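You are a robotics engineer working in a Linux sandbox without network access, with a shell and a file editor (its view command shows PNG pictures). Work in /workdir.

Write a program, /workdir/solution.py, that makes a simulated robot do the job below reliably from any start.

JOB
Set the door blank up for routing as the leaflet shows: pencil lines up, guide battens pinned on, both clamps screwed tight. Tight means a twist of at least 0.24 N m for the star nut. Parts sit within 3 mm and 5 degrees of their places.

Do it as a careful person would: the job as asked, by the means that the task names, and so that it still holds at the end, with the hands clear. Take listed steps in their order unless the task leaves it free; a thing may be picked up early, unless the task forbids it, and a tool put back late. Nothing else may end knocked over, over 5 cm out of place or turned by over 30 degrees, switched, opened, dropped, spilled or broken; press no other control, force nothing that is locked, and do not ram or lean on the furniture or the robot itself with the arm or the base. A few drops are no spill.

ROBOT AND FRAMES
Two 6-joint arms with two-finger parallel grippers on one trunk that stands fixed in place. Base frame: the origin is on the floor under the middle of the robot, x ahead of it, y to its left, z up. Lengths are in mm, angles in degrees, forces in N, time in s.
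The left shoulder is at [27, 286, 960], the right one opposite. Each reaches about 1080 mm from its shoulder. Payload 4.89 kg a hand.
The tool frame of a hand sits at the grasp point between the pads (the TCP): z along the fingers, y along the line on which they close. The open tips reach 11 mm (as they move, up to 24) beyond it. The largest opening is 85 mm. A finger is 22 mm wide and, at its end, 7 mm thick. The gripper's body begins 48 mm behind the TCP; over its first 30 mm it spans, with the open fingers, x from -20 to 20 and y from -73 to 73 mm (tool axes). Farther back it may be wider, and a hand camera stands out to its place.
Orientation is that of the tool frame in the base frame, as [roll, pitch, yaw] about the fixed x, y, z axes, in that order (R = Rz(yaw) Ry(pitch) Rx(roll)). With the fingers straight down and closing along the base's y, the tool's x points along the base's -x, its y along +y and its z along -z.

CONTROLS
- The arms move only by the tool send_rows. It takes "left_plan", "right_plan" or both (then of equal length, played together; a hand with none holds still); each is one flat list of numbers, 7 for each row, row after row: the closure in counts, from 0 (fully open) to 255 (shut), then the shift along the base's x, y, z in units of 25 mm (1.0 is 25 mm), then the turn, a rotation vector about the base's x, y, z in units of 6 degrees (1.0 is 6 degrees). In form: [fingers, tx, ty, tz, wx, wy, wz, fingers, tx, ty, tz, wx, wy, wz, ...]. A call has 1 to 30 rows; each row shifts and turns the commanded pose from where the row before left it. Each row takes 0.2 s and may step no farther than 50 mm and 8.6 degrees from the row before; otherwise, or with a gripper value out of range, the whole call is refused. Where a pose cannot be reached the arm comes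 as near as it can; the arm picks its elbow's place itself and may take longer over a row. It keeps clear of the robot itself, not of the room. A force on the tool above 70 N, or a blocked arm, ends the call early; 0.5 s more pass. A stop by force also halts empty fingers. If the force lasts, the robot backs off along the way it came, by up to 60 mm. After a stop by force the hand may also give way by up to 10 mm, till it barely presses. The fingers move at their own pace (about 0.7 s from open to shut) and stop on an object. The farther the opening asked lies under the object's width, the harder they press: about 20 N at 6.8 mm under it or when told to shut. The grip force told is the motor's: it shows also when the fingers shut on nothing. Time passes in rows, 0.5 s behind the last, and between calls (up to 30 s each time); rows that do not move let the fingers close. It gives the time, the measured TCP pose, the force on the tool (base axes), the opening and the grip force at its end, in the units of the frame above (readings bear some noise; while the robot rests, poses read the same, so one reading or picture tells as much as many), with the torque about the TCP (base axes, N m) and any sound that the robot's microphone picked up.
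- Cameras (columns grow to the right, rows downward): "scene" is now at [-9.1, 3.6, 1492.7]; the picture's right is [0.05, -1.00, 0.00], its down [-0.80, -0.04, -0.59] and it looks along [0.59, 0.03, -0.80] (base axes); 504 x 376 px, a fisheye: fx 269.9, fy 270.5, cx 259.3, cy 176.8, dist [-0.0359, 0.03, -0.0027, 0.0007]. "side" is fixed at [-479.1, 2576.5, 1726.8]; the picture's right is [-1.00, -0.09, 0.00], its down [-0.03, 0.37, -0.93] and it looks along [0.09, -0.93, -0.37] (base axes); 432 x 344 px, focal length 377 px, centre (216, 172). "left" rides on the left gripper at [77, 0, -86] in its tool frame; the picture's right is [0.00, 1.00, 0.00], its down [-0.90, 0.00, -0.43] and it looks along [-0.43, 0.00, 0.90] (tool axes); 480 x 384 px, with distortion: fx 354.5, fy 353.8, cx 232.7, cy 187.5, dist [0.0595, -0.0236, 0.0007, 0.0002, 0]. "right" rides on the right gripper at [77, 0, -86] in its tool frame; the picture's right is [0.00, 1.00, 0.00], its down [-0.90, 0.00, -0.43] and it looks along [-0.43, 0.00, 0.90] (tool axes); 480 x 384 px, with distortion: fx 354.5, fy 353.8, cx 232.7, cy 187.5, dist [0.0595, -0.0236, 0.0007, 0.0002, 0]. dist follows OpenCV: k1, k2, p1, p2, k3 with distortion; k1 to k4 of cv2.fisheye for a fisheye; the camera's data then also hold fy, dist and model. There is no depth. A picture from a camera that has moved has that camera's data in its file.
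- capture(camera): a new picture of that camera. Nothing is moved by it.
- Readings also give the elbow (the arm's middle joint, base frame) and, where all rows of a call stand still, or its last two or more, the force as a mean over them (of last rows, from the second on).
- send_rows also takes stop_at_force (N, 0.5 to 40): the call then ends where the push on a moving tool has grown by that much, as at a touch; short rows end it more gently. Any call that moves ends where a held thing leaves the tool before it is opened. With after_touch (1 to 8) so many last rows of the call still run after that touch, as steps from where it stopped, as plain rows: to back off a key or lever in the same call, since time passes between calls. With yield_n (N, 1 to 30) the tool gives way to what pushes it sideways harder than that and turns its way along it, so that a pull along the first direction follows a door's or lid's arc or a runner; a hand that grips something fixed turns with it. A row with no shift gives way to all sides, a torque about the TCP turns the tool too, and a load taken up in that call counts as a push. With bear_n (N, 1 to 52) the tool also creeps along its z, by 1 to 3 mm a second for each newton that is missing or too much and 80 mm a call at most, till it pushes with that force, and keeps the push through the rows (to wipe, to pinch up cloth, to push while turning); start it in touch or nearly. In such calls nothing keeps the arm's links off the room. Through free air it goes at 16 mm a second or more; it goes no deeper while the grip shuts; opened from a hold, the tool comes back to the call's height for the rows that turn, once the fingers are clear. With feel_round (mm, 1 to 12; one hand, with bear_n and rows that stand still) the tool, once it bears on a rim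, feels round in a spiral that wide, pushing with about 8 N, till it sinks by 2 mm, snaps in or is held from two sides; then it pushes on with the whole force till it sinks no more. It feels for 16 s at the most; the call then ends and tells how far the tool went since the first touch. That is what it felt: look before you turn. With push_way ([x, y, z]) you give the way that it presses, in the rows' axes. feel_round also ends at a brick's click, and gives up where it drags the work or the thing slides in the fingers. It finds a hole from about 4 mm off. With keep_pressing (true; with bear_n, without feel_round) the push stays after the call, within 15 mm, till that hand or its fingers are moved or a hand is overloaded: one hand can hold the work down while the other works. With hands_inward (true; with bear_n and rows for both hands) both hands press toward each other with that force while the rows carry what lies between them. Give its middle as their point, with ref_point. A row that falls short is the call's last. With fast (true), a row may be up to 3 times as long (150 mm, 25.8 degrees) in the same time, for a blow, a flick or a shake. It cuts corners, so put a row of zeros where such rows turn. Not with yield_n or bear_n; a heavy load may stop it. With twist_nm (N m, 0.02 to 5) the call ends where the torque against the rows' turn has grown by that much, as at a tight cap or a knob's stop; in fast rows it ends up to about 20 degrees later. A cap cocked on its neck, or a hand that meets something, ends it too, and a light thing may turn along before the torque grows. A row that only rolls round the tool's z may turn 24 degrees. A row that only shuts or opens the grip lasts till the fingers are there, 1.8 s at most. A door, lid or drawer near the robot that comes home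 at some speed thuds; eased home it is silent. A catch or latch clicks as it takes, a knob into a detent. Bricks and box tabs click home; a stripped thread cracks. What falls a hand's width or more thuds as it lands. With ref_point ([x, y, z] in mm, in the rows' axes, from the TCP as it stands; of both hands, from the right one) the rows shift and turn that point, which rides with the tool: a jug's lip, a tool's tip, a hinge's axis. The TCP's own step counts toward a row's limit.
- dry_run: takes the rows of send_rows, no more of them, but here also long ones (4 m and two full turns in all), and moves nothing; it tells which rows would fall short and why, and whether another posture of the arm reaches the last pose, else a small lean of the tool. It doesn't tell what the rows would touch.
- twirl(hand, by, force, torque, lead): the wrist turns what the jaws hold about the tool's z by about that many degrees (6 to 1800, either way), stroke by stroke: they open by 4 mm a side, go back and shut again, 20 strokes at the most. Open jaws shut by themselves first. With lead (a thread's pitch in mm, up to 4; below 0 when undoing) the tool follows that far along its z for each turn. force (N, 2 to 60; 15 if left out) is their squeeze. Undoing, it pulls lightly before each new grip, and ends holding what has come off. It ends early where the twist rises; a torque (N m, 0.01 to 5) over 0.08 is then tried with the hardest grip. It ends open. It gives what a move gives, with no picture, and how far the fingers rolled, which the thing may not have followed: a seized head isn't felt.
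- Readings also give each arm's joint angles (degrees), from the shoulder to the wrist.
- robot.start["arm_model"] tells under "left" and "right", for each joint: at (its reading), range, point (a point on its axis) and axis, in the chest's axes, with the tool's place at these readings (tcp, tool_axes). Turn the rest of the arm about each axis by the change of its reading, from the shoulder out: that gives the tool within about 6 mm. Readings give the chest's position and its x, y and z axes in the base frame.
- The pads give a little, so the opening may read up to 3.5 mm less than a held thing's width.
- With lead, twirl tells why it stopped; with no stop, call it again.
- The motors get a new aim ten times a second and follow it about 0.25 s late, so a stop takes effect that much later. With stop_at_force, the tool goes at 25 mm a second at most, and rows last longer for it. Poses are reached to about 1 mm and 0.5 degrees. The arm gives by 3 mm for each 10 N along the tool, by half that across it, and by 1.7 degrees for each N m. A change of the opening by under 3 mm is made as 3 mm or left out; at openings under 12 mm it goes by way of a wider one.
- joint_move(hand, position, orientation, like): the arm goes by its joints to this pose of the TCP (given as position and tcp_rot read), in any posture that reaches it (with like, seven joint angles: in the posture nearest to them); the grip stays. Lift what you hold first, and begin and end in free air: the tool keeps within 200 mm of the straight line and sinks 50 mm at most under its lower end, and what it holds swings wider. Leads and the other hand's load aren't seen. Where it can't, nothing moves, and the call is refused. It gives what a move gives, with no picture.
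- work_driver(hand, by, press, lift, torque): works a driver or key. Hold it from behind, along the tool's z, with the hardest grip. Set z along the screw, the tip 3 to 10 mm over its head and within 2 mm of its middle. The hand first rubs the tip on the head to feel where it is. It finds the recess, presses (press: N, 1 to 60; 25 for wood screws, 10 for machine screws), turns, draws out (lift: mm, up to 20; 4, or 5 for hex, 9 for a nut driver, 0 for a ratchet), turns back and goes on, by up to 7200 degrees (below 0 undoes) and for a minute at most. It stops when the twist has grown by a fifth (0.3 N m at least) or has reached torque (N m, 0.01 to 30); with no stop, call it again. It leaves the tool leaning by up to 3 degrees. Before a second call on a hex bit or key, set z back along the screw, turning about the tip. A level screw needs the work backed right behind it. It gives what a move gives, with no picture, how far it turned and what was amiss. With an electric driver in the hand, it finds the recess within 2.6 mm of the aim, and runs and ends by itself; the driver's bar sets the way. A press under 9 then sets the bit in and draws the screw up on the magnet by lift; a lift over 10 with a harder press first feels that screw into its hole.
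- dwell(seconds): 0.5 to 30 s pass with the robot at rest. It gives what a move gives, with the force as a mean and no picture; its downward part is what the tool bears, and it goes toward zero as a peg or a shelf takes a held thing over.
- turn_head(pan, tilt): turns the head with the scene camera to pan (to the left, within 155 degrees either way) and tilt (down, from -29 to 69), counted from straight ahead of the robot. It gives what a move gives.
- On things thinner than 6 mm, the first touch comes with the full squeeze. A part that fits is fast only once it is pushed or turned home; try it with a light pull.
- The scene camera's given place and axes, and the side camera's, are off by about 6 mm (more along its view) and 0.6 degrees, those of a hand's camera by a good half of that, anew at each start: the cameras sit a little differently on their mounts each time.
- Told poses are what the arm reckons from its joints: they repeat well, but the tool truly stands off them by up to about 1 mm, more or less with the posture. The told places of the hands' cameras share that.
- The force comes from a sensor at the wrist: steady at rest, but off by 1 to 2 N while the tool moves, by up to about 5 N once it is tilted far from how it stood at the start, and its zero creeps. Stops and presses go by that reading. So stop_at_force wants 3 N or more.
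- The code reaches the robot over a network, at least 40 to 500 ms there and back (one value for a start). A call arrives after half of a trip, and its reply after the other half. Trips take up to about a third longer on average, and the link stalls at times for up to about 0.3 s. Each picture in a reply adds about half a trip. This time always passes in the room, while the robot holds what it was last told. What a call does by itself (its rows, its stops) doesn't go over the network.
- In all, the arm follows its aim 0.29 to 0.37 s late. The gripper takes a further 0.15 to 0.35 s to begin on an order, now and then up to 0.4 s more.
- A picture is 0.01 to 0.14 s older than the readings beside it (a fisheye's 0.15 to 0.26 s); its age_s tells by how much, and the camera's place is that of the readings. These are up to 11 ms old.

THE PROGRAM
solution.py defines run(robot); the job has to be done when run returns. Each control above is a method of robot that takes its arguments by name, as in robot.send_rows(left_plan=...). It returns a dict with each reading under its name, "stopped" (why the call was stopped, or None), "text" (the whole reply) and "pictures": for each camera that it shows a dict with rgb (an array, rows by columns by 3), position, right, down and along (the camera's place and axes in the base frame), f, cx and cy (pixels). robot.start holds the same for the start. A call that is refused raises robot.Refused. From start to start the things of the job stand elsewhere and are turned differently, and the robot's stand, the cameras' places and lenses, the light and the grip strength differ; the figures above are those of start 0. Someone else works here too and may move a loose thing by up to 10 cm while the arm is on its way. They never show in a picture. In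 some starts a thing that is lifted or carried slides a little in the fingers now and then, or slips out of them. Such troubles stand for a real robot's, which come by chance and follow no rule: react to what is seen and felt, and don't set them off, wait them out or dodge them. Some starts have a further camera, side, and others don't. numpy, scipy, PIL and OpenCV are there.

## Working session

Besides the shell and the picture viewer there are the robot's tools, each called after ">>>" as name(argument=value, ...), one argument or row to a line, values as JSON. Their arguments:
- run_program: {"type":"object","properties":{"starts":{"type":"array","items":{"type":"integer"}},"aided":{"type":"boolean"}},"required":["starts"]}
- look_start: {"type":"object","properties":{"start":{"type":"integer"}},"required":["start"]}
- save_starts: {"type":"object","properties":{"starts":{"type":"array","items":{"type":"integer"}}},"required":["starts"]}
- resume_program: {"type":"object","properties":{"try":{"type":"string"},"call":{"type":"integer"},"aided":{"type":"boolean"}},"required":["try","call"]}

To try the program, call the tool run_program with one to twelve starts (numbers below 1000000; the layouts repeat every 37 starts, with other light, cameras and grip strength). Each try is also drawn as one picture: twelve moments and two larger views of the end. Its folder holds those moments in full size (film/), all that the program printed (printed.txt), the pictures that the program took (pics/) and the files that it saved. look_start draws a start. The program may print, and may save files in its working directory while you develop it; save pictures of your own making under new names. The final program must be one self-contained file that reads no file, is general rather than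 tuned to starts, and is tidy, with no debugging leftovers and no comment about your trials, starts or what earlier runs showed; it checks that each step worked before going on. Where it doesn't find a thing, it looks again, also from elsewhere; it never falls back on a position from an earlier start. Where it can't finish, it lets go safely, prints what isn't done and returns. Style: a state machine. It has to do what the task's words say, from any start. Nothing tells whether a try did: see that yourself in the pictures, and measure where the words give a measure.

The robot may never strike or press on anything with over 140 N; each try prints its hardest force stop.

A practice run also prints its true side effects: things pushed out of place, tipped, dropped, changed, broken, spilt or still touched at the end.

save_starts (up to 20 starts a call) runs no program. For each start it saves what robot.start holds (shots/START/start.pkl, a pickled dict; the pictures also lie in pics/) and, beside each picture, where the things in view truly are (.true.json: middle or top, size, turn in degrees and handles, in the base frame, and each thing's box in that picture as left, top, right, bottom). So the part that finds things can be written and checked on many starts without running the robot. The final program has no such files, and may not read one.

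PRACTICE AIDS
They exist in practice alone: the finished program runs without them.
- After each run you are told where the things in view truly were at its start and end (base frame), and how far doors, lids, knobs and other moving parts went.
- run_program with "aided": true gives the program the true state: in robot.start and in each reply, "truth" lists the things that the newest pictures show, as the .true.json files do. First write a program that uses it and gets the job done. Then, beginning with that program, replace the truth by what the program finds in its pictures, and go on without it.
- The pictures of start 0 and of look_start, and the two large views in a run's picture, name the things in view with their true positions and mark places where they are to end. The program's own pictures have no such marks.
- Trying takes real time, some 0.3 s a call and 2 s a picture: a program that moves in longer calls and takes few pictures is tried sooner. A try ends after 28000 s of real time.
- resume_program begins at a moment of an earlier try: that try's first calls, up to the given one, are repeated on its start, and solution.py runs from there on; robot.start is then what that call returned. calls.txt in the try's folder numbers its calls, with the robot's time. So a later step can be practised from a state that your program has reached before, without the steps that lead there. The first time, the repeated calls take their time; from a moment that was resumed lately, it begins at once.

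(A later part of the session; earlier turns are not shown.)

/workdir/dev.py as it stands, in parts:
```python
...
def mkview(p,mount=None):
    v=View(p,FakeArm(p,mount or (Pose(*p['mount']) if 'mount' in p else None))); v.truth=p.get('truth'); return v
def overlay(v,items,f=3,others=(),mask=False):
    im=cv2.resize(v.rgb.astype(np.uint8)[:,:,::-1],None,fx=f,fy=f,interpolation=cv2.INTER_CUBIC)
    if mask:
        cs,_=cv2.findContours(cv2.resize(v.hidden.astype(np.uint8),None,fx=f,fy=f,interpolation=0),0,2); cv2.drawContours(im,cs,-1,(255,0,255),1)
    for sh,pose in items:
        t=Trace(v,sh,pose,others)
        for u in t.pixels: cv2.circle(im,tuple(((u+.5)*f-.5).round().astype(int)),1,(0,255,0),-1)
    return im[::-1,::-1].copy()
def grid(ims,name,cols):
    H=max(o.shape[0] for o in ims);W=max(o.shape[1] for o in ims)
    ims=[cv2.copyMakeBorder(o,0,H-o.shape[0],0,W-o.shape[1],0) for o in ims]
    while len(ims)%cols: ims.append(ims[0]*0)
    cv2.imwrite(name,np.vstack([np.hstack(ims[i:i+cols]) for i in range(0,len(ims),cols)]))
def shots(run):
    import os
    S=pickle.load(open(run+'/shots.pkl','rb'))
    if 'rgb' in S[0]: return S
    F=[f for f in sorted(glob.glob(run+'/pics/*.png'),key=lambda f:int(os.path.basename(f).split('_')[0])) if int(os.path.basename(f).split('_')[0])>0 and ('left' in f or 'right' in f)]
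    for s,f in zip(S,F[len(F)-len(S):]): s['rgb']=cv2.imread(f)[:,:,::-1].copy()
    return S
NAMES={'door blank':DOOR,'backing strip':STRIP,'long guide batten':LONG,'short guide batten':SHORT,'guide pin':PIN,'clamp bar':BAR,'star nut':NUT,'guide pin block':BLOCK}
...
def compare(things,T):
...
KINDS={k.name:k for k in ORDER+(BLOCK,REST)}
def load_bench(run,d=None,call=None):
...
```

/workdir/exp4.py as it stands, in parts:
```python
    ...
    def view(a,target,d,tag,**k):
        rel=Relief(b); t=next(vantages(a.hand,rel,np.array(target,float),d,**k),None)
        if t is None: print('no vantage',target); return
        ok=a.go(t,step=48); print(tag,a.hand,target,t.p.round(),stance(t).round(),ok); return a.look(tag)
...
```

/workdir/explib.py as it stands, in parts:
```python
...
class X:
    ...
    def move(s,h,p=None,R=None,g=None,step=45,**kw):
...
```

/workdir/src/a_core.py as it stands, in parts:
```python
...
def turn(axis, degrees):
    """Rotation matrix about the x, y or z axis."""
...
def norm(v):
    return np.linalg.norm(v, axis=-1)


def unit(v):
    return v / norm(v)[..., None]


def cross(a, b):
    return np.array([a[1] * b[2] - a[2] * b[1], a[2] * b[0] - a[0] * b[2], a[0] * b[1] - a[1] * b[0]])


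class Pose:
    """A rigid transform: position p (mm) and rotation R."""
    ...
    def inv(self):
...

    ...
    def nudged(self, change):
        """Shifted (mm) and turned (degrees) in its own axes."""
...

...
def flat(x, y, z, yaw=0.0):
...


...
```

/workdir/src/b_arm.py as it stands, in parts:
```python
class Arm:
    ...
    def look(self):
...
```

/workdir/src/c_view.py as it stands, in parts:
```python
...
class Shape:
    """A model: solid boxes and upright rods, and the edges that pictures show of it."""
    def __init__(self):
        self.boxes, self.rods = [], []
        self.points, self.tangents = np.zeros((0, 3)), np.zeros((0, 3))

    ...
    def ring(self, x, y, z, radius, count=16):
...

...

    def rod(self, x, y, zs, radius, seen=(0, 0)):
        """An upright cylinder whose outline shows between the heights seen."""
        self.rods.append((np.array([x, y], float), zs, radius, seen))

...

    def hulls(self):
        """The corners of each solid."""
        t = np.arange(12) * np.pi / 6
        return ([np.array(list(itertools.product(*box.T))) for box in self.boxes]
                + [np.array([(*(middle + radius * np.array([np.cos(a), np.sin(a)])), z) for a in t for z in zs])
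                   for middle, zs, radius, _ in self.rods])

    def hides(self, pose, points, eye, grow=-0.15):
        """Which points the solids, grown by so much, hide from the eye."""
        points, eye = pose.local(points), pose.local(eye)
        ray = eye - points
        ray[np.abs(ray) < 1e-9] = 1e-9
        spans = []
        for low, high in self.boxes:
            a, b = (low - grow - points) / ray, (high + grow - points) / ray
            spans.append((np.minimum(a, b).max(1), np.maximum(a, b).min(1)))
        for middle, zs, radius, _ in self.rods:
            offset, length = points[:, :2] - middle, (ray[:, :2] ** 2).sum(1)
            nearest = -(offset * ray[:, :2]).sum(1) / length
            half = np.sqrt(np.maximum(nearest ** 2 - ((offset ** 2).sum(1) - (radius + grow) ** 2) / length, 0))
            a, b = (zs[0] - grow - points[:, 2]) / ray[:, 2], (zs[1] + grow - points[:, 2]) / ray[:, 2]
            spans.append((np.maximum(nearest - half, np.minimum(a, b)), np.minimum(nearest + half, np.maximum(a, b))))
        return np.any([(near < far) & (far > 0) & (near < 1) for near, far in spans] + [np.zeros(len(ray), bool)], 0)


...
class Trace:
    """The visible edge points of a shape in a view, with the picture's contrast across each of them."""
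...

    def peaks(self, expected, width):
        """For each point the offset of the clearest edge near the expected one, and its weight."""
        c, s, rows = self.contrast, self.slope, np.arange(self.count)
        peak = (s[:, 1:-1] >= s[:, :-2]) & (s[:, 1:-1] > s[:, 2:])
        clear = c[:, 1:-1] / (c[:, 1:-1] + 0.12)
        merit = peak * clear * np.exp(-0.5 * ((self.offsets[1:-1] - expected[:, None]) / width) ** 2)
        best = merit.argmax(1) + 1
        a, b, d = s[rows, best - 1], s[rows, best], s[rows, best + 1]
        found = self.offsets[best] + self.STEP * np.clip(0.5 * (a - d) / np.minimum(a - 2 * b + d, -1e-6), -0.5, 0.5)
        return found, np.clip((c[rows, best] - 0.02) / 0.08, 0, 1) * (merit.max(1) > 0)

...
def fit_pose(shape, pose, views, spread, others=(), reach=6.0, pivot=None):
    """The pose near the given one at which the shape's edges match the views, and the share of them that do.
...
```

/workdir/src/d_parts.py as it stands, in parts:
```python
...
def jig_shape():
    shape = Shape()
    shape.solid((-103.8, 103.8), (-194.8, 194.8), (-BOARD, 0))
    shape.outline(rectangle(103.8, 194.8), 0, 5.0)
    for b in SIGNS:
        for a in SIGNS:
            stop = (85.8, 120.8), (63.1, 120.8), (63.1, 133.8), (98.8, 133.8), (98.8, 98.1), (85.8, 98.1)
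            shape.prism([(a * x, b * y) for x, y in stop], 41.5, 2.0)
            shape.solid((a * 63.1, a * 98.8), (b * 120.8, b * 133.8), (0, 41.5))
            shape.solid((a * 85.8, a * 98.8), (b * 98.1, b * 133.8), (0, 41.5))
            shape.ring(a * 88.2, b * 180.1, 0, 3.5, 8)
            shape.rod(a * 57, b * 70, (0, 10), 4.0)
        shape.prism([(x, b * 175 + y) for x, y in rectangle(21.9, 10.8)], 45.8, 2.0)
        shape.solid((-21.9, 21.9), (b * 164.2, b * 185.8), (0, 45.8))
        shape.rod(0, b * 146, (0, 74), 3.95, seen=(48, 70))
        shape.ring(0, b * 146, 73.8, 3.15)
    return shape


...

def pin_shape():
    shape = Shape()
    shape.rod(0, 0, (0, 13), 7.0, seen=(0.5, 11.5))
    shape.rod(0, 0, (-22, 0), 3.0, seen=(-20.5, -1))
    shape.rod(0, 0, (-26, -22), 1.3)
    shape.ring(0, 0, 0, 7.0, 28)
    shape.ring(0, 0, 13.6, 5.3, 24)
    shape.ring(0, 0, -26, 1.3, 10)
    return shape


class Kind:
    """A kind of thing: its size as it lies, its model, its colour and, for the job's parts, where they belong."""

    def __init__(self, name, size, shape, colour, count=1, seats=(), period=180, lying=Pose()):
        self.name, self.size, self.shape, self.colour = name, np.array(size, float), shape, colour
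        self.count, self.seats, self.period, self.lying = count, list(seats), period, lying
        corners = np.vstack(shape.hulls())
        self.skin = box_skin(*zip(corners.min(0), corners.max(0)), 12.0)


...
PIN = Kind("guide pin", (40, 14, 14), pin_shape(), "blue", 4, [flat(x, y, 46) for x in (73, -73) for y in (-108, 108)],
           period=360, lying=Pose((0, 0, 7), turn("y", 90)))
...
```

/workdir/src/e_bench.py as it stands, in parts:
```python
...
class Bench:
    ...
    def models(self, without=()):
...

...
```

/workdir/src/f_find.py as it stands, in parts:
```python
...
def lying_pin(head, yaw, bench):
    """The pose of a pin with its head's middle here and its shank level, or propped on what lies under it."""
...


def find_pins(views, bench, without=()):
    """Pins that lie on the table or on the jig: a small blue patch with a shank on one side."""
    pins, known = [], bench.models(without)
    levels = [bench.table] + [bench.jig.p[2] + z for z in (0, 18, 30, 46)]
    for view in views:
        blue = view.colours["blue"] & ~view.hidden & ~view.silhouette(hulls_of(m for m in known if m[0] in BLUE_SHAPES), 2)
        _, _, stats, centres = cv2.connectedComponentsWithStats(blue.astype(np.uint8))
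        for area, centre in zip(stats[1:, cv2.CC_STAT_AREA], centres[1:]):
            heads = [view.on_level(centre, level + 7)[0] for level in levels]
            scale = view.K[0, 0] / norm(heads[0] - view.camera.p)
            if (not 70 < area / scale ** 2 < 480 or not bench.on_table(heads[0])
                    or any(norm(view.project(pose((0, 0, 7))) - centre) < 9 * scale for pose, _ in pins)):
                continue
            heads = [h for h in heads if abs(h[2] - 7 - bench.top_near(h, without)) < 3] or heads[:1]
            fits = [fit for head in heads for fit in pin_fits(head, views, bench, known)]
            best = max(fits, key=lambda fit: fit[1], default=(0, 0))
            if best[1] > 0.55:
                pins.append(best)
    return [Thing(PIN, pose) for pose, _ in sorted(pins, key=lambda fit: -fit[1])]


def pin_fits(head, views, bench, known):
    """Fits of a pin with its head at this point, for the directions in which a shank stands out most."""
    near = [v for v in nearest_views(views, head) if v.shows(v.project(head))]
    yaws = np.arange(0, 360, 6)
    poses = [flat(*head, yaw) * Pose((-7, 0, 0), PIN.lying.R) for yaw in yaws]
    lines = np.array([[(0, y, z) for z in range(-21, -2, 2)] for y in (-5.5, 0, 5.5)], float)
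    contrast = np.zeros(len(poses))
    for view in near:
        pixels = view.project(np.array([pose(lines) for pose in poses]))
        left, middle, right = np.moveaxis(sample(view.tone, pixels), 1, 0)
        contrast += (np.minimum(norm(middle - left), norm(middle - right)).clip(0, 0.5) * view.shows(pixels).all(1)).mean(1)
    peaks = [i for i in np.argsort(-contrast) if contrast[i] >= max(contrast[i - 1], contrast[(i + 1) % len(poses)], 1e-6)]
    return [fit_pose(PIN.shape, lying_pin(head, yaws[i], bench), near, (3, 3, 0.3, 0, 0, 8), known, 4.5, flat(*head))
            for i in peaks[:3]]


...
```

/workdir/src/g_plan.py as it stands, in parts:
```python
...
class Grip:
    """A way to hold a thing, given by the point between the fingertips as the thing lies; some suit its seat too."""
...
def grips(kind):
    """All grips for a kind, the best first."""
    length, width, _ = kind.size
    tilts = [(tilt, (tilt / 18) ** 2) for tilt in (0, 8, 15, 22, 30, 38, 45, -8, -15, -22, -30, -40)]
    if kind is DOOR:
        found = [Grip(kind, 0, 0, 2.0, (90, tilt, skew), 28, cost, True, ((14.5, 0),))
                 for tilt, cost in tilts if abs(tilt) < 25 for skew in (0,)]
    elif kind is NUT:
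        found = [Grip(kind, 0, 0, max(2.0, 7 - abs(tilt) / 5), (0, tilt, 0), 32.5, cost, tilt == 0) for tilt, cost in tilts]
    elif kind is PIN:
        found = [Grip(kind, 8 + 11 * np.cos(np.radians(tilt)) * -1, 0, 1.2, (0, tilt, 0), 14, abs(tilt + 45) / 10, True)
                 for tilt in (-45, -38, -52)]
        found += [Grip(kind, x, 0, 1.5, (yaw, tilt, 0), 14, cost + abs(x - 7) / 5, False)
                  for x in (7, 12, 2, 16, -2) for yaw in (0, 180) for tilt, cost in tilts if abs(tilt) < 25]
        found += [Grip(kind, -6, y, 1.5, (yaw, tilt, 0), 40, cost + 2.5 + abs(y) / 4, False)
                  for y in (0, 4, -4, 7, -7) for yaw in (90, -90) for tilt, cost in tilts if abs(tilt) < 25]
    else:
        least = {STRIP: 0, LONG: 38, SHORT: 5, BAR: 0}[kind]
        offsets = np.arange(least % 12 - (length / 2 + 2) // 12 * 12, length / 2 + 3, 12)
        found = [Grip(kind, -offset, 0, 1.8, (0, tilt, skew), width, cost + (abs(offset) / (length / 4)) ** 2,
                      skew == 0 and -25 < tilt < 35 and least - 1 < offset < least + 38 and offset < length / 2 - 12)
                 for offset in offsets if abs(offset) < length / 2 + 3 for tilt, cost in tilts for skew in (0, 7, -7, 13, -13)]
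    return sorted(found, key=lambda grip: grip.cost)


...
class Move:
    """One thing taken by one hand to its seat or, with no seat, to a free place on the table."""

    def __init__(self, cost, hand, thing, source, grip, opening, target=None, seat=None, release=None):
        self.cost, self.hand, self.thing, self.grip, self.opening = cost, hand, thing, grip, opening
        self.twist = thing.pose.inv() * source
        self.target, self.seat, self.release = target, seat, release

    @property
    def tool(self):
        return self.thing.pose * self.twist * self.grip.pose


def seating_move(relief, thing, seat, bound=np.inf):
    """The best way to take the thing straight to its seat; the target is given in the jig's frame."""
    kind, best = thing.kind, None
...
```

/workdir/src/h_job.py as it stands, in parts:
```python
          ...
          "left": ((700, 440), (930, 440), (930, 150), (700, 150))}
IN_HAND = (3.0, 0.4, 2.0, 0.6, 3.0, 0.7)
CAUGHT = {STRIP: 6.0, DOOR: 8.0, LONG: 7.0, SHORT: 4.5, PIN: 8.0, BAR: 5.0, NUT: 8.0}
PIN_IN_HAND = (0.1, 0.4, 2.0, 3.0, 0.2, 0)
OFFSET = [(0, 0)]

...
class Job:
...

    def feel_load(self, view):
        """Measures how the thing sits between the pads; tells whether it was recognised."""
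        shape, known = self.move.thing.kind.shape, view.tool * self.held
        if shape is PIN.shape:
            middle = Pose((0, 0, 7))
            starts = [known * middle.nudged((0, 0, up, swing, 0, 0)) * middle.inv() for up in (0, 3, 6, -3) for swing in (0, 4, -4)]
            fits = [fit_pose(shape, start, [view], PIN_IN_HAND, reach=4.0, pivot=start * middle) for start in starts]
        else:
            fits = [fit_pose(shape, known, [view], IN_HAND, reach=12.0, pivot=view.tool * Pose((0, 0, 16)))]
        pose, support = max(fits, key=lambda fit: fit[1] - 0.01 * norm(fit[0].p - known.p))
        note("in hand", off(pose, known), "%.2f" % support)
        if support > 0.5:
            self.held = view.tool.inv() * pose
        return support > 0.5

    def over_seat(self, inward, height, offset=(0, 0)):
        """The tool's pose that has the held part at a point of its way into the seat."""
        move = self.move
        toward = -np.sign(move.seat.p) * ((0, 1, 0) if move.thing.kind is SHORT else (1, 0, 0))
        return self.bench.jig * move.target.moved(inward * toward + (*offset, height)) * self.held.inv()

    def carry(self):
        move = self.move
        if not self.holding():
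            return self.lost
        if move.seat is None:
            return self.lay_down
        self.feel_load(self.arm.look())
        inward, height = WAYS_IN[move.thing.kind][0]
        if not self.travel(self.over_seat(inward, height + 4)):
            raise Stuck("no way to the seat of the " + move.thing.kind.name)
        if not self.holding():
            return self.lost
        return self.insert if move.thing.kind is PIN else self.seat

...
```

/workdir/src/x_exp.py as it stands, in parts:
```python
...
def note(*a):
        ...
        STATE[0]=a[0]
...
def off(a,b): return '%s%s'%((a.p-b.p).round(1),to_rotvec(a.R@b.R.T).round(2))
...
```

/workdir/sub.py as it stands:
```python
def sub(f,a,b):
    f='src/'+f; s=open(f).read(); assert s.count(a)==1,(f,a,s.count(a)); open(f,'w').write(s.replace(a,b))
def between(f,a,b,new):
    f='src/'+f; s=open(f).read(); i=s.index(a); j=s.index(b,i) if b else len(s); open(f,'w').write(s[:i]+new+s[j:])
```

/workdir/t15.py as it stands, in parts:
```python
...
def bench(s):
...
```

View /workdir/v/a.png

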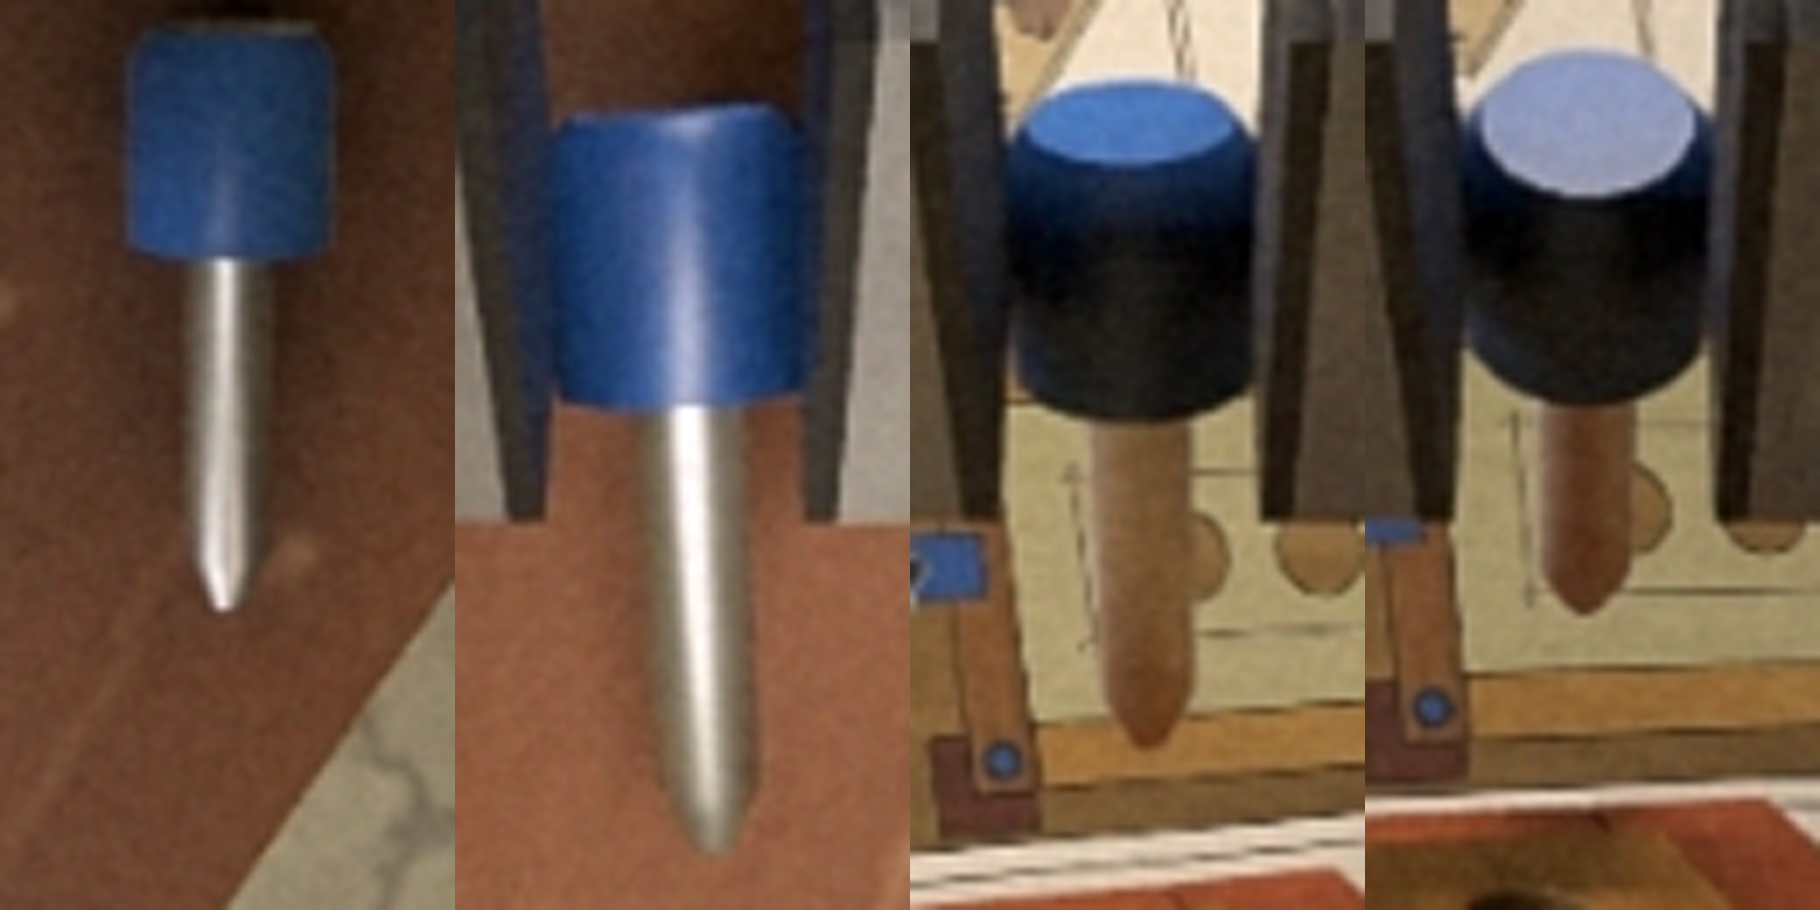

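```bash
cd /workdir; python3 - <<'E'
from sub import *
between('c_view.py','    def rod(self','    def hulls(','''    def rod(self, x, y, zs, radius):
        self.rods.append((np.array([x, y], float), zs, radius))

    def flank(self, x, y, zs, radii):
        """An upright cylinder or cone, of which pictures show the two sides."""
        heights = np.arange(zs[0] + 0.5, zs[1], 1.0)
        self.flanks.append((np.array([x, y], float), heights, np.interp(heights, zs, radii), np.diff(radii)[0] / np.diff(zs)[0]))

    def edges(self, eye):
        """Edge points and tangents as seen from eye."""
        points, tangents = [self.points], [self.tangents]
        for middle, heights, radii, slope in self.flanks:
            towards = eye[:2] - middle
            sine = np.clip((radii[0] + slope * (eye[2] - heights[0])) / max(norm(towards), 1e-6), -0.99, 0.99)
            for side in (-1, 1):
                outward = unit(sine * towards + side * np.sqrt(1 - sine ** 2) * towards[::-1] * [-1, 1])
                points.append(np.c_[middle + radii[:, None] * outward, heights])
                tangents.append(np.tile(unit(np.r_[slope * outward, 1.0]), (len(heights), 1)))
        return np.vstack(points), np.vstack(tangents)

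''')
sub('c_view.py','self.boxes, self.rods = [], []','self.boxes, self.rods, self.flanks = [], [], []')
sub('c_view.py','for middle, zs, radius, _ in self.rods])','for middle, zs, radius in self.rods])')
sub('c_view.py','for middle, zs, radius, _ in self.rods:','for middle, zs, radius in self.rods:')
sub('d_parts.py','        shape.rod(0, b * 146, (0, 74), 3.95, seen=(48, 70))\n','        shape.rod(0, b * 146, (0, 74), 3.95)\n        shape.flank(0, b * 146, (48, 70), (3.95, 3.95))\n')
between('d_parts.py','def pin_shape','class Kind','''def pin_shape():
    shape = Shape()
    shape.rod(0, 0, (0, 12.5), 7.0)
    shape.rod(0, 0, (12.5, 14), 5.5)
    shape.rod(0, 0, (-21.5, 0), 3.0)
    shape.rod(0, 0, (-26, -21.5), 1.0)
    for zs, radii in (((0, 12.5), (7, 7)), ((-21.5, -0.5), (3, 3)), ((-26, -21.5), (1, 3))):
        shape.flank(0, 0, zs, radii)
    shape.ring(0, 0, 0, 7.0, 40)
    shape.ring(0, 0, 14, 5.5, 36)
    shape.ring(0, 0, -26, 1.0, 10)
    return shape


''')
E
cat > t20.py <<'E'
exec(open('dev.py').read())
import time
def pin_in_hand(view,known):
    mid=Pose((0,0,7)); c=[]
    for pitch in range(-48,49,6):
        for up in (-4,-2,0,2,4,6):
            for swing in (-3,0,3):
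                p=known*mid.nudged((0,0,up,0,0,0))*Pose(R=turn('y',pitch)@turn('x',swing))*mid.inv()
                t=Trace(view,PIN.shape,p,reach=1.5); k=t.contrast.max(1)
                c.append(((k/(k+0.12)).mean()-abs(pitch)/1000,p))
    c.sort(key=lambda x:-x[0])
    fits=[fit_pose(PIN.shape,p,[view],(1.5,.3,2,3,6,0),reach=4,pivot=p*mid) for _,p in c[:6]]
    return fits
out=[]
for R,idx in (('runs/008_start0',(10,11,12,17,18,19)),('runs/010_start0',(11,12,13,14,16,18,20,24))):
    S=shots(R)
    for i in idx:
        s=S[i]; v=mkview(s); tool=v.tool
        t=min((t for t in s['truth'] if t['name']=='guide pin'),key=lambda t:norm(t['centre']-tool.p))
        if s['tag']=='carry': held=Pose(*s['job']['held'])
        t0=time.time(); fits=pin_in_hand(v,tool*held); p,sup=max(fits,key=lambda f:f[1])
        print(R[5:8],i,'%.1fs'%(time.time()-t0),'sup %.2f'%sup,'err',(p((0,0,-6))-t['centre']).round(1),'lean %.1f/%d'%(p.lean,t['tilt']),' '.join('%.0f:%.2f'%(f[0].lean,f[1]) for f in fits))
        out.append(overlay(v,[(PIN.shape,p)],4)[340:860,840:1100])
grid(out,'v/a.png',7)
E
python3 t20.py
```

```text
008 10 0.6s sup 0.85 err [0.5 0.4 0.7] lean 92.3/90 89:0.72 90:0.81 86:0.68 92:0.85 98:0.63 100:0.70
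008 11 0.6s sup 0.83 err [-0.2  0.3  0.6] lean 1.4/1 9:0.76 2:0.69 9:0.72 12:0.60 1:0.83 1:0.78
008 12 0.6s sup 0.66 err [-6.1  2.9 -0.1] lean 25.8/7 22:0.53 3:0.64 26:0.66 7:0.65 40:0.55 25:0.48
008 17 0.6s sup 0.68 err [0.2 0.6 2.9] lean 91.4/90 91:0.68 80:0.46 88:0.60 80:0.27 77:0.46 91:0.42
008 18 0.6s sup 0.84 err [-0.2  0.4 -0. ] lean 3.5/4 4:0.80 3:0.84 3:0.50 8:0.60 9:0.55 8:0.65
008 19 0.6s sup 0.64 err [-0.2  0.2  1.3] lean 8.9/2 8:0.47 9:0.64 9:0.51 8:0.57 44:0.57 11:0.56
010 11 0.5s sup 0.68 err [0.1 1.  1.1] lean 93.8/90 88:0.54 95:0.67 94:0.61 85:0.51 86:0.64 94:0.68
010 12 0.4s sup 0.92 err [0.1 0.1 0.4] lean 17.9/18 18:0.90 18:0.92 20:0.78 21:0.65 32:0.67 6:0.49
010 13 0.4s sup 0.86 err [ 0.3 -0.1  0.2] lean 23.0/23 16:0.59 18:0.75 29:0.56 23:0.68 27:0.84 23:0.86
010 14 0.5s sup 0.96 err [-0.2  0.   0.4] lean 23.3/24 23:0.81 23:0.96 19:0.73 29:0.53 19:0.65 24:0.92
010 16 0.6s sup 0.93 err [0.  0.3 0.4] lean 30.5/30 31:0.91 30:0.93 34:0.65 24:0.57 30:0.78 37:0.55
010 18 0.5s sup 0.94 err [-0.1 -0.2  0.8] lean 36.8/36 37:0.94 41:0.59 33:0.62 42:0.44 33:0.58 41:0.55
010 20 0.5s sup 0.70 err [-6.   2.6  2.7] lean 42.6/38 41:0.57 44:0.62 41:0.52 43:0.70 48:0.51 39:0.67
010 24 0.5s sup 0.53 err [-5.8  2.9  2. ] lean 56.0/54 55:0.52 56:0.53 50:0.48 54:0.51 51:0.48 42:0.49
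```

View /workdir/v/a.png

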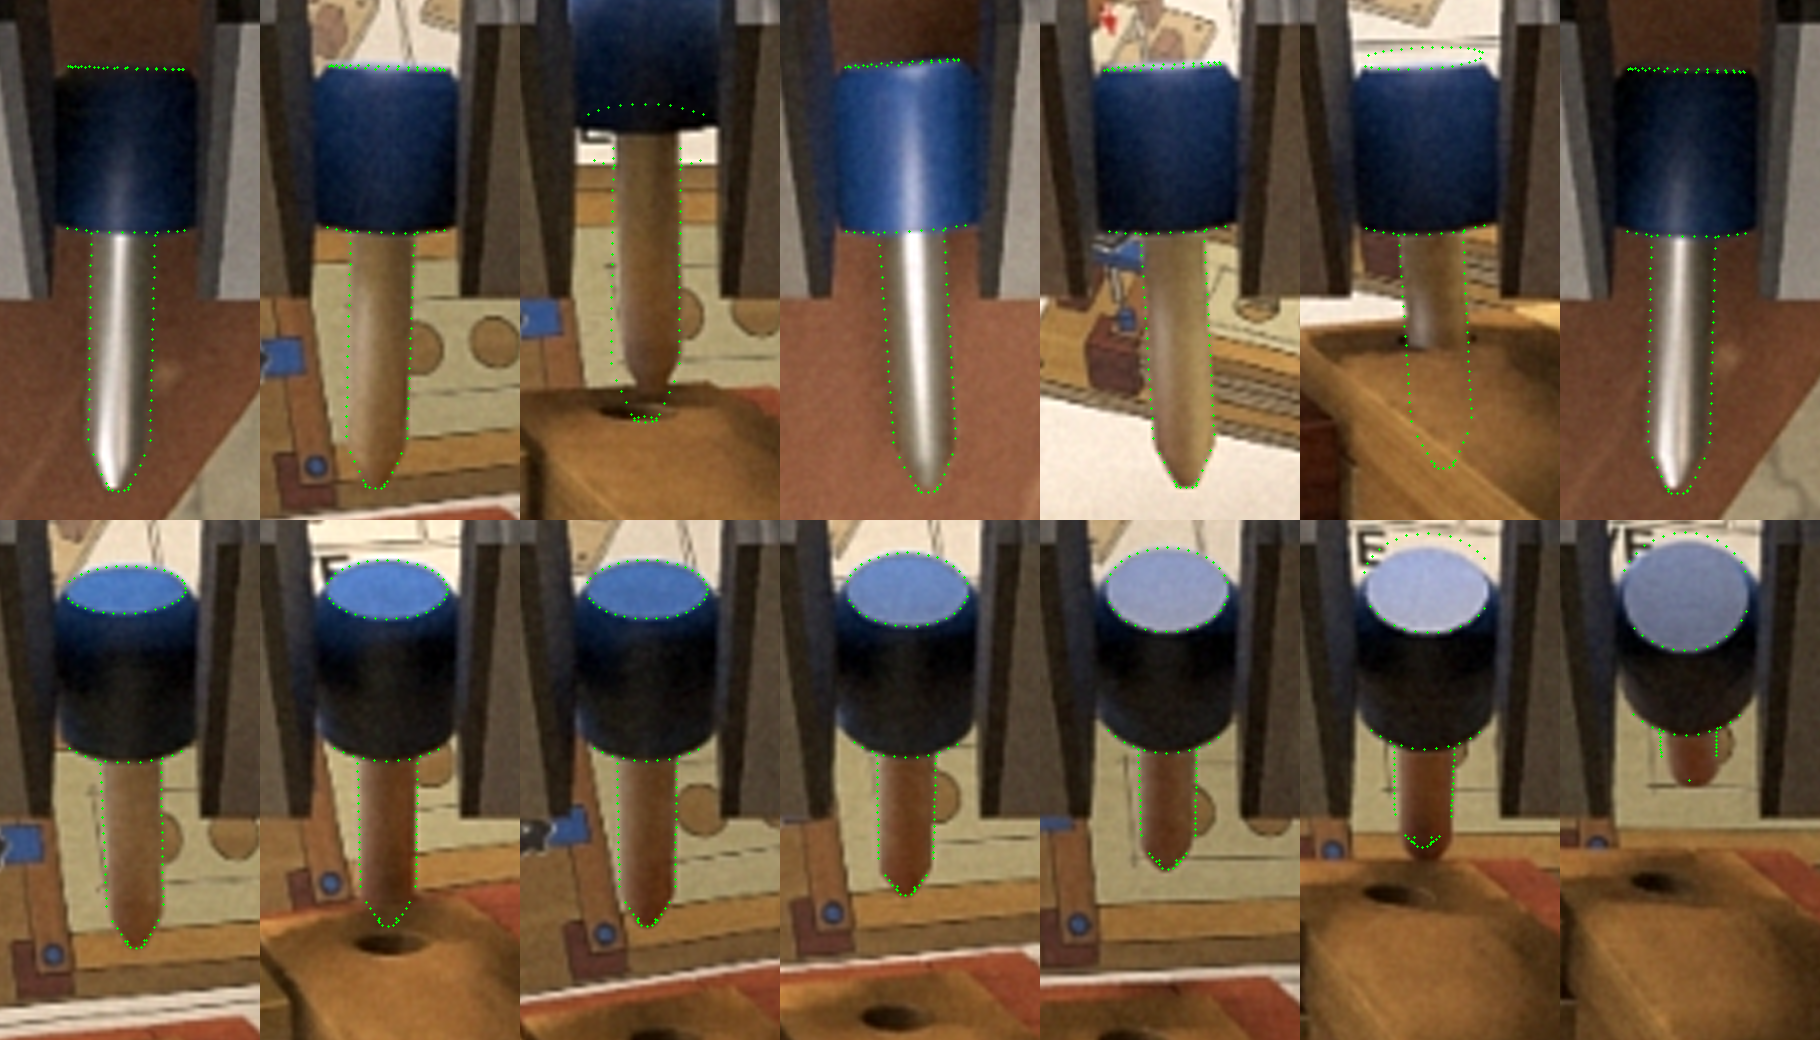

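```bash
cd /workdir; cat > t21.py <<'E'
exec(open('dev.py').read())
import sys
R=sys.argv[1]; S=shots(R)
for i,s in enumerate(S[:-1]):
    j=s['job']
    if j['held'] is None or j['kind']=='guide pin': continue
    k=KINDS[j['kind']]; tool=Pose(*s['tcp']); nxt=S[i+1]['job']['held']
    T=[t for t in s['truth'] if NAMES.get(t['name']) is k]
    if not T: continue
    t=min(T,key=lambda t:norm(t['centre']-tool.p))
    def d(h):
        p=tool*Pose(*h); return '%s lean %.1f'%((p((0,0,k.size[2]/2))-t['centre']).round(1),p.lean)
    print(i,s['tag'],k.name[:6],'true lean %.1f'%np.degrees((t['foot_top_z'][1]-t['foot_top_z'][0]-k.size[2])/k.size[0]),'before',d(j['held']),'after',d(nxt) if nxt is not None else '')
E
python3 t21.py runs/007_start0
```

```text
17 carry backin true lean 0.0 before [ 0.3  0.1 -0.5] lean 0.0 after [ 0.3  0.1 -0.6] lean 0.2
18 seat backin true lean 0.2 before [-0.1 -0.2 -1.4] lean 0.2 after [-0.2 -0.1 -1.3] lean 0.4
19 seat backin true lean 0.0 before [-0.2 -0.4 -1.3] lean 0.2 after [-0.2 -0.4 -1.5] lean 0.1
20 seat backin true lean 0.2 before [ 0.3 -0.5 -0.5] lean 0.2 after [ 0.2 -0.5 -0.2] lean 0.3
21 seat backin true lean 0.2 before [-0.1 -0.2 -1. ] lean 0.3 after [-0.  -0.2 -1.3] lean 0.2
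22 seat backin true lean 0.2 before [ 0.2 -0.2 -1. ] lean 0.3 after [ 0.2 -0.2 -0.8] lean 0.2
23 seat backin true lean 1.4 before [ 0.2 -0.4 -0.6] lean 0.3 after [ 0.2 -0.3 -1.1] lean 1.5
24 seat backin true lean 0.5 before [-0.1  0.  -1.2] lean 0.5 after [-0.1 -0.  -1.1] lean 0.6
25 seat backin true lean 0.2 before [-0.2 -0.6 -0.1] lean 0.2 after 
31 carry backin true lean 0.0 before [0.2 0.7 0.4] lean 0.4 after [0.3 0.5 0.1] lean 0.1
32 seat backin true lean 0.5 before [ 0.5  0.8 -0.2] lean 0.5 after [0.2 0.9 0.6] lean 1.0
33 seat backin true lean 0.2 before [0.4 0.7 1.2] lean 0.4 after 
37 carry door b true lean 0.2 before [-0.1  0.4  0.8] lean 0.4 after [-0.1  0.4  1.1] lean 0.3
38 seat door b true lean 0.2 before [0.1 0.  0.3] lean 0.2 after [0.  0.1 0.3] lean 0.3
39 seat door b true lean 0.2 before [0.5 0.1 0.4] lean 0.3 after 
43 carry long b true lean 0.2 before [-0.2  0.2 -0.8] lean 0.3 after [ 0.   0.3 -0.7] lean 0.1
44 seat long b true lean 2.1 before [ 0.4 -0.3  2. ] lean 0.6 after [ 0.5 -0.3 -0.4] lean 1.7
45 seat long b true lean 0.5 before [-0.1 -0.3 -0.2] lean 0.1 after 
61 carry long b true lean 0.0 before [-0.   0.4  0.1] lean 0.1 after [-0.1  0.5  0.4] lean 0.4
62 seat long b true lean 0.2 before [-0.1  0.7  0.9] lean 0.3 after [ 0.1  0.7 -0.6] lean 1.0
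63 seat long b true lean 1.2 before [ 0.5  0.3 -1.1] lean 0.2 after [0.4 0.5 0.4] lean 1.4
64 seat long b true lean 0.2 before [ 0.1  0.7 -0.4] lean 0.4 after [ 0.2  0.5 -1.1] lean 0.4
65 seat long b true lean 0.7 before [ 0.3  0.9 -0.3] lean 0.3 after [0.2 1.  0.6] lean 1.1
66 seat long b true lean 0.5 before [ 0.7  0.5 -0.2] lean 0.1 after [ 0.8  0.4 -1. ] lean 1.0
67 seat long b true lean 0.5 before [ 0.2  0.2 -0.6] lean 0.1 after 
71 carry short  true lean 0.0 before [-0.2  0.3 -0.6] lean 0.1 after [-0.2  0.1 -1.1] lean 0.3
72 seat short  true lean 0.3 before [ 0.2 -0.2 -0.8] lean 0.3 after [-0.  -0.2 -0.9] lean 0.2
73 seat short  true lean 3.0 before [-0.2 -1.1  0. ] lean 0.2 after [ 0.4 -0.9 -0.9] lean 2.6
74 seat short  true lean 0.7 before [ 0.3 -0.1 -0.4] lean 0.2 after [-0.2 -0.2 -1.2] lean 1.4
75 seat short  true lean 3.4 before [-0.3 -0.2 -0.2] lean 0.0 after [-2.8  0.   0.3] lean 2.8
76 seat short  true lean 1.0 before [-3.   0.3  0.6] lean 0.5 after [-2.7  0.4  0.9] lean 0.3
77 seat short  true lean 3.4 before [-1.9  0.3 -1.8] lean 0.3 after [ 0.4 -0.1 -1.8] lean 2.7
78 seat short  true lean 0.7 before [-0.4 -0.2 -1.2] lean 0.3 after [-0.6 -0.2 -1.3] lean 0.5
79 seat short  true lean 1.0 before [-0.2 -0.7 -2.2] lean 0.3 after 
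```

```bash
cd /workdir; python3 - <<'E'
from sub import *
sub('f_find.py','''    return [fit_pose(PIN.shape, lying_pin(head, yaws[i], bench), near, (3, 3, 0.3, 0, 0, 8), known, 4.5, flat(*head))
            for i in peaks[:3]]
''','''    return [fit_pose(PIN.shape, lying_pin(head, yaws[i], bench), near, (3, 3, 0.3, 0, 0, 8), known, 4.5, flat(*head))
            for i in peaks[:3] if contrast[i] > max(0.7 * contrast.max(), 0.07 * len(near))]
''')
sub('f_find.py','if best[1] > 0.55:','if best[1] > 0.45:')
s=open('src/f_find.py').read()
s+='''

def fit_in_hand(kind, view, known, others=()):
    """The pose of a held thing and how well it matches: about as known, or slid and turned between the pads."""
    y, z = view.tool.R[:, 1], known.R[:, 2]
    if kind is PIN:
        middle, firm, free = known((0, 0, 7)), (0.2, 0.4, 1.0, 3.0, 0.5, 0), (1.5, 0.4, 2.0, 3.0, 6.0, 0)
        slides = itertools.product((0,), (0,), range(-4, 9, 2), (-3, 0, 3), range(-48, 49, 6), (0,))
    else:
        middle, firm, free = view.tool((0, 0, 16)), (2.0, 0.4, 1.0, 0.6, 1.0, 0.7), (3.0, 0.4, 2.0, 0.6, 3.0, 0.7)
        slides = itertools.product(range(-8, 9, 2), (0,), (-9, -5, -1, 3), (0,), range(-18, 19, 4), (0,))
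    x = unit(cross(y, z))
    pivot = Pose(middle, np.c_[x, cross(z, x), z])
    moved = lambda change: (pivot.nudged(change) * pivot.inv() * known, pivot.nudged(change))
    stays = [moved((0, 0, 0, swing, 0, 0)) for swing in ((0, -3, 3) if kind is PIN else (0,))]
    best = max((fit_pose(kind.shape, pose, [view], firm, others, 5.0, at) for pose, at in stays), key=lambda fit: fit[1])
    if best[1] < 0.9:
        starts = sorted(map(moved, slides), key=lambda start: -Trace(view, kind.shape, start[0], others, 1.5).clearness)
        slid = max((fit_pose(kind.shape, pose, [view], free, others, 4.0, at) for pose, at in starts[:6]), key=lambda fit: fit[1])
        if slid[1] > best[1] + (0.12 if kind is PIN else 0.06):
            return slid
    return best
'''
open('src/f_find.py','w').write(s)
sub('c_view.py','''    def peaks(self''','''    @property
    def clearness(self):
        """How clearly, on the whole, the picture has an edge near each point."""
        best = self.contrast.max(1)
        return (best / (best + 0.12)).sum() / (self.count + 10)

    def peaks(self''')
between('h_job.py','    def feel_load(self','    def over_seat(','''    def feel_load(self, view):
        """Measures how the thing sits between the pads; tells whether it was recognised."""
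        thing, known = self.move.thing, view.tool * self.held
        pose, support = fit_in_hand(thing.kind, view, known, self.bench.models([thing]))
        note("in hand", off(pose, known), "%.2f" % support)
        if support > 0.55:
            self.held = view.tool.inv() * pose
        return support > 0.55

''')
sub('h_job.py','IN_HAND = (3.0, 0.4, 2.0, 0.6, 3.0, 0.7)\n','')
sub('h_job.py','PIN_IN_HAND = (0.1, 0.4, 2.0, 3.0, 0.2, 0)\n','')
sub('h_job.py','        self.feel_load(self.arm.look())\n        inward','        if move.thing.kind is not PIN:\n            self.feel_load(self.arm.look())\n        inward')
sub('g_plan.py','Grip(kind, 8 + 11 * np.cos(np.radians(tilt)) * -1, 0, 1.2,','Grip(kind, 7 - 11 * np.cos(np.radians(tilt)), 0, 0.3,')
E
cat > t20.py <<'E'
exec(open('dev.py').read())
import time
for R,idx in (('runs/008_start0',(10,11,12,17,18,19)),('runs/010_start0',(11,12,13,14,16,18,20,24))):
    S=shots(R)
    for i in idx:
        s=S[i]; v=mkview(s); tool=v.tool; b=load_bench(R,s['job'])
        t=min((t for t in s['truth'] if t['name']=='guide pin'),key=lambda t:norm(t['centre']-tool.p))
        if s['tag']=='carry': held=Pose(*s['job']['held'])
        t0=time.time(); p,sup=fit_in_hand(PIN,v,tool*held,b.models([t for t in b.things if t.kind is PIN]))
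        if s['tag']!='carry': held=tool.inv()*p
        print(R[5:8],i,'%.1fs'%(time.time()-t0),'sup %.2f'%sup,'err',(p((0,0,-6))-t['centre']).round(1),'lean %.1f/%d'%(p.lean,t['tilt']))
for R,idx in (('runs/008_start0',(8,9,15,16,22,23,24,25,27)),('runs/010_start0',(6,7,8,9,10))):
    S=shots(R)
    for i in idx:
        s=S[i]; v=mkview(s); b=load_bench(R,s['job']); b.things=[t for t in b.things if t.kind is not PIN]
        P=find_pins([v],b); print(R[5:8],i,len(P),compare(P,[t for t in s['truth'] if t['name']=='guide pin']))
E
python3 t20.py; ./build.sh src/x_exp.py src/y_resume.py
```

```text
008 10 1.4s sup 0.85 err [0.5 0.4 0.7] lean 92.3/90
008 11 1.3s sup 0.83 err [-0.2  0.3  0.6] lean 1.4/1
008 12 1.0s sup 0.87 err [-1.4  1.  -0.1] lean 3.0/7
008 17 1.3s sup 0.59 err [0.2 0.4 1. ] lean 88.4/90
008 18 1.3s sup 0.82 err [-0.7  0.6  0.2] lean 4.2/4
008 19 1.2s sup 0.95 err [-1.3  0.4  0.2] lean 1.6/2
010 11 1.3s sup 0.65 err [0.3 0.7 0.6] lean 90.2/90
010 12 1.3s sup 0.92 err [0.1 0.1 0.4] lean 17.9/18
010 13 1.2s sup 0.99 err [ 0.9 -0.3  0.1] lean 23.1/23
010 14 0.0s sup 0.96 err [ 0.4 -0.2  0.3] lean 23.2/24
010 16 1.2s sup 0.93 err [0.7 0.  0.2] lean 30.2/30
010 18 1.2s sup 0.94 err [ 0.5 -0.3  0.6] lean 36.2/36
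010 20 0.0s sup 0.98 err [ 0.6 -0.1  0.1] lean 37.1/38
010 24 1.2s sup 0.88 err [-0.5  0.3  0.8] lean 55.4/54
008 8 1 []
008 9 2 []
008 15 1 []
008 16 1 []
008 22 2 []
008 23 2 []
008 24 1 ['MISS guide pin [627.0, 273.0, 747.0]']
008 25 1 ['MISS guide pin [627.0, 273.0, 747.0]']
008 27 1 ['MISS guide pin [627.0, 273.0, 747.0]']
010 6 1 []
010 7 2 []
010 8 1 ['MISS guide pin [627.0, 273.0, 747.0]']
010 9 1 []
010 10 2 []
1623 solution.py
```

>>> resume_program(
  try="007_start0",
  call=265,
  aided=true,
)

```text
start 0: the program ran to its end; ended at 1346 s after 296 calls; force stops 0; side effects: none; picture: runs/011_start0/film.png
truly, at the start (base frame, mm): door blank middle [858.0, 323.0, 768.0], turned -5.0 degrees; guide pin middle [765.0, 483.0, 747.0], turned -157.0 degrees; guide pin middle [627.0, 273.0, 747.0], turned 13.0 degrees; guide pin middle [620.0, 96.0, 747.0], turned 32.0 degrees; guide pin middle [627.0, 343.0, 747.0], turned -170.0 degrees; backing strip middle [694.0, 86.0, 749.0], turned -84.0 degrees; long guide batten middle [910.0, -269.0, 748.0], turned -5.0 degrees; short guide batten middle [936.0, -402.0, 748.0], turned -90.0 degrees; clamp bar middle [992.0, -496.0, 746.0], turned 104.0 degrees; backing strip middle [675.0, -249.0, 749.0], turned -87.0 degrees; long guide batten middle [846.0, -336.0, 748.0], turned -6.0 degrees; short guide batten middle [863.0, -536.0, 748.0], turned -163.0 degrees; clamp bar middle [671.0, -565.0, 746.0], turned -178.0 degrees; star nut middle [626.0, -415.0, 750.0], turned -157.0 degrees; star nut middle [734.0, -429.0, 750.0], turned -133.0 degrees; guide pin block middle [670.0, 315.0, 751.0], turned -90.0 degrees
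truly, at the end (base frame, mm): door blank middle [840.0, -40.0, 779.0], turned -90.0 degrees; guide pin middle [914.0, -148.0, 795.0], turned 72.0 degrees; guide pin middle [767.0, 68.0, 795.0], turned 149.0 degrees; guide pin middle [913.0, 68.0, 795.0], turned 73.0 degrees; guide pin middle [767.0, -148.0, 795.0], turned 53.0 degrees; backing strip middle [783.0, -40.0, 764.0], turned -90.0 degrees; long guide batten middle [767.0, -40.0, 793.0], turned 90.0 degrees; short guide batten middle [840.0, 68.0, 793.0], turned -90.0 degrees; clamp bar middle [840.0, 105.0, 807.0], turned -90.0 degrees; backing strip middle [897.0, -39.0, 764.0], turned -90.0 degrees; long guide batten middle [913.0, -40.0, 793.0], turned 90.0 degrees; short guide batten middle [841.0, -148.0, 793.0], turned -90.0 degrees; clamp bar middle [840.0, -186.0, 807.0], turned -90.0 degrees; star nut middle [840.0, -186.0, 823.0], turned 65.0 degrees; star nut middle [840.0, 106.0, 823.0], turned 47.0 degrees; guide pin block middle [670.0, 315.0, 751.0], turned -90.0 degrees
truly, parts that move: green box right inner wall turns from 90 (shut) to 0 (open) degrees: 0 at the start, 0 to 0 on the way, 0 at the end; green box right wall top turns from 90 (shut) to 0 (open) degrees: 0 at the start, 0 to 0 on the way, 0 at the end; green box right outer wall turns from 90 (shut) to 0 (open) degrees: -0 at the start, -0 to -0 on the way, -0 at the end; green box right back ear turns from 90 (shut) to 0 (open) degrees: 0 at the start, 0 to 0 on the way, 0 at the end; green box right front ear turns from 90 (shut) to 0 (open) degrees: -0 at the start, -0 to -0 on the way, -0 at the end
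seated 15 calls 561 real 1153 ['the star nut has moved;', 'the star nut has moved;', 'the star nut has moved;', 'the star nut has moved;', 'the star nut has moved;', 'the star nut has moved;', 'the star nut has moved;', 'the star nut has moved;']
```

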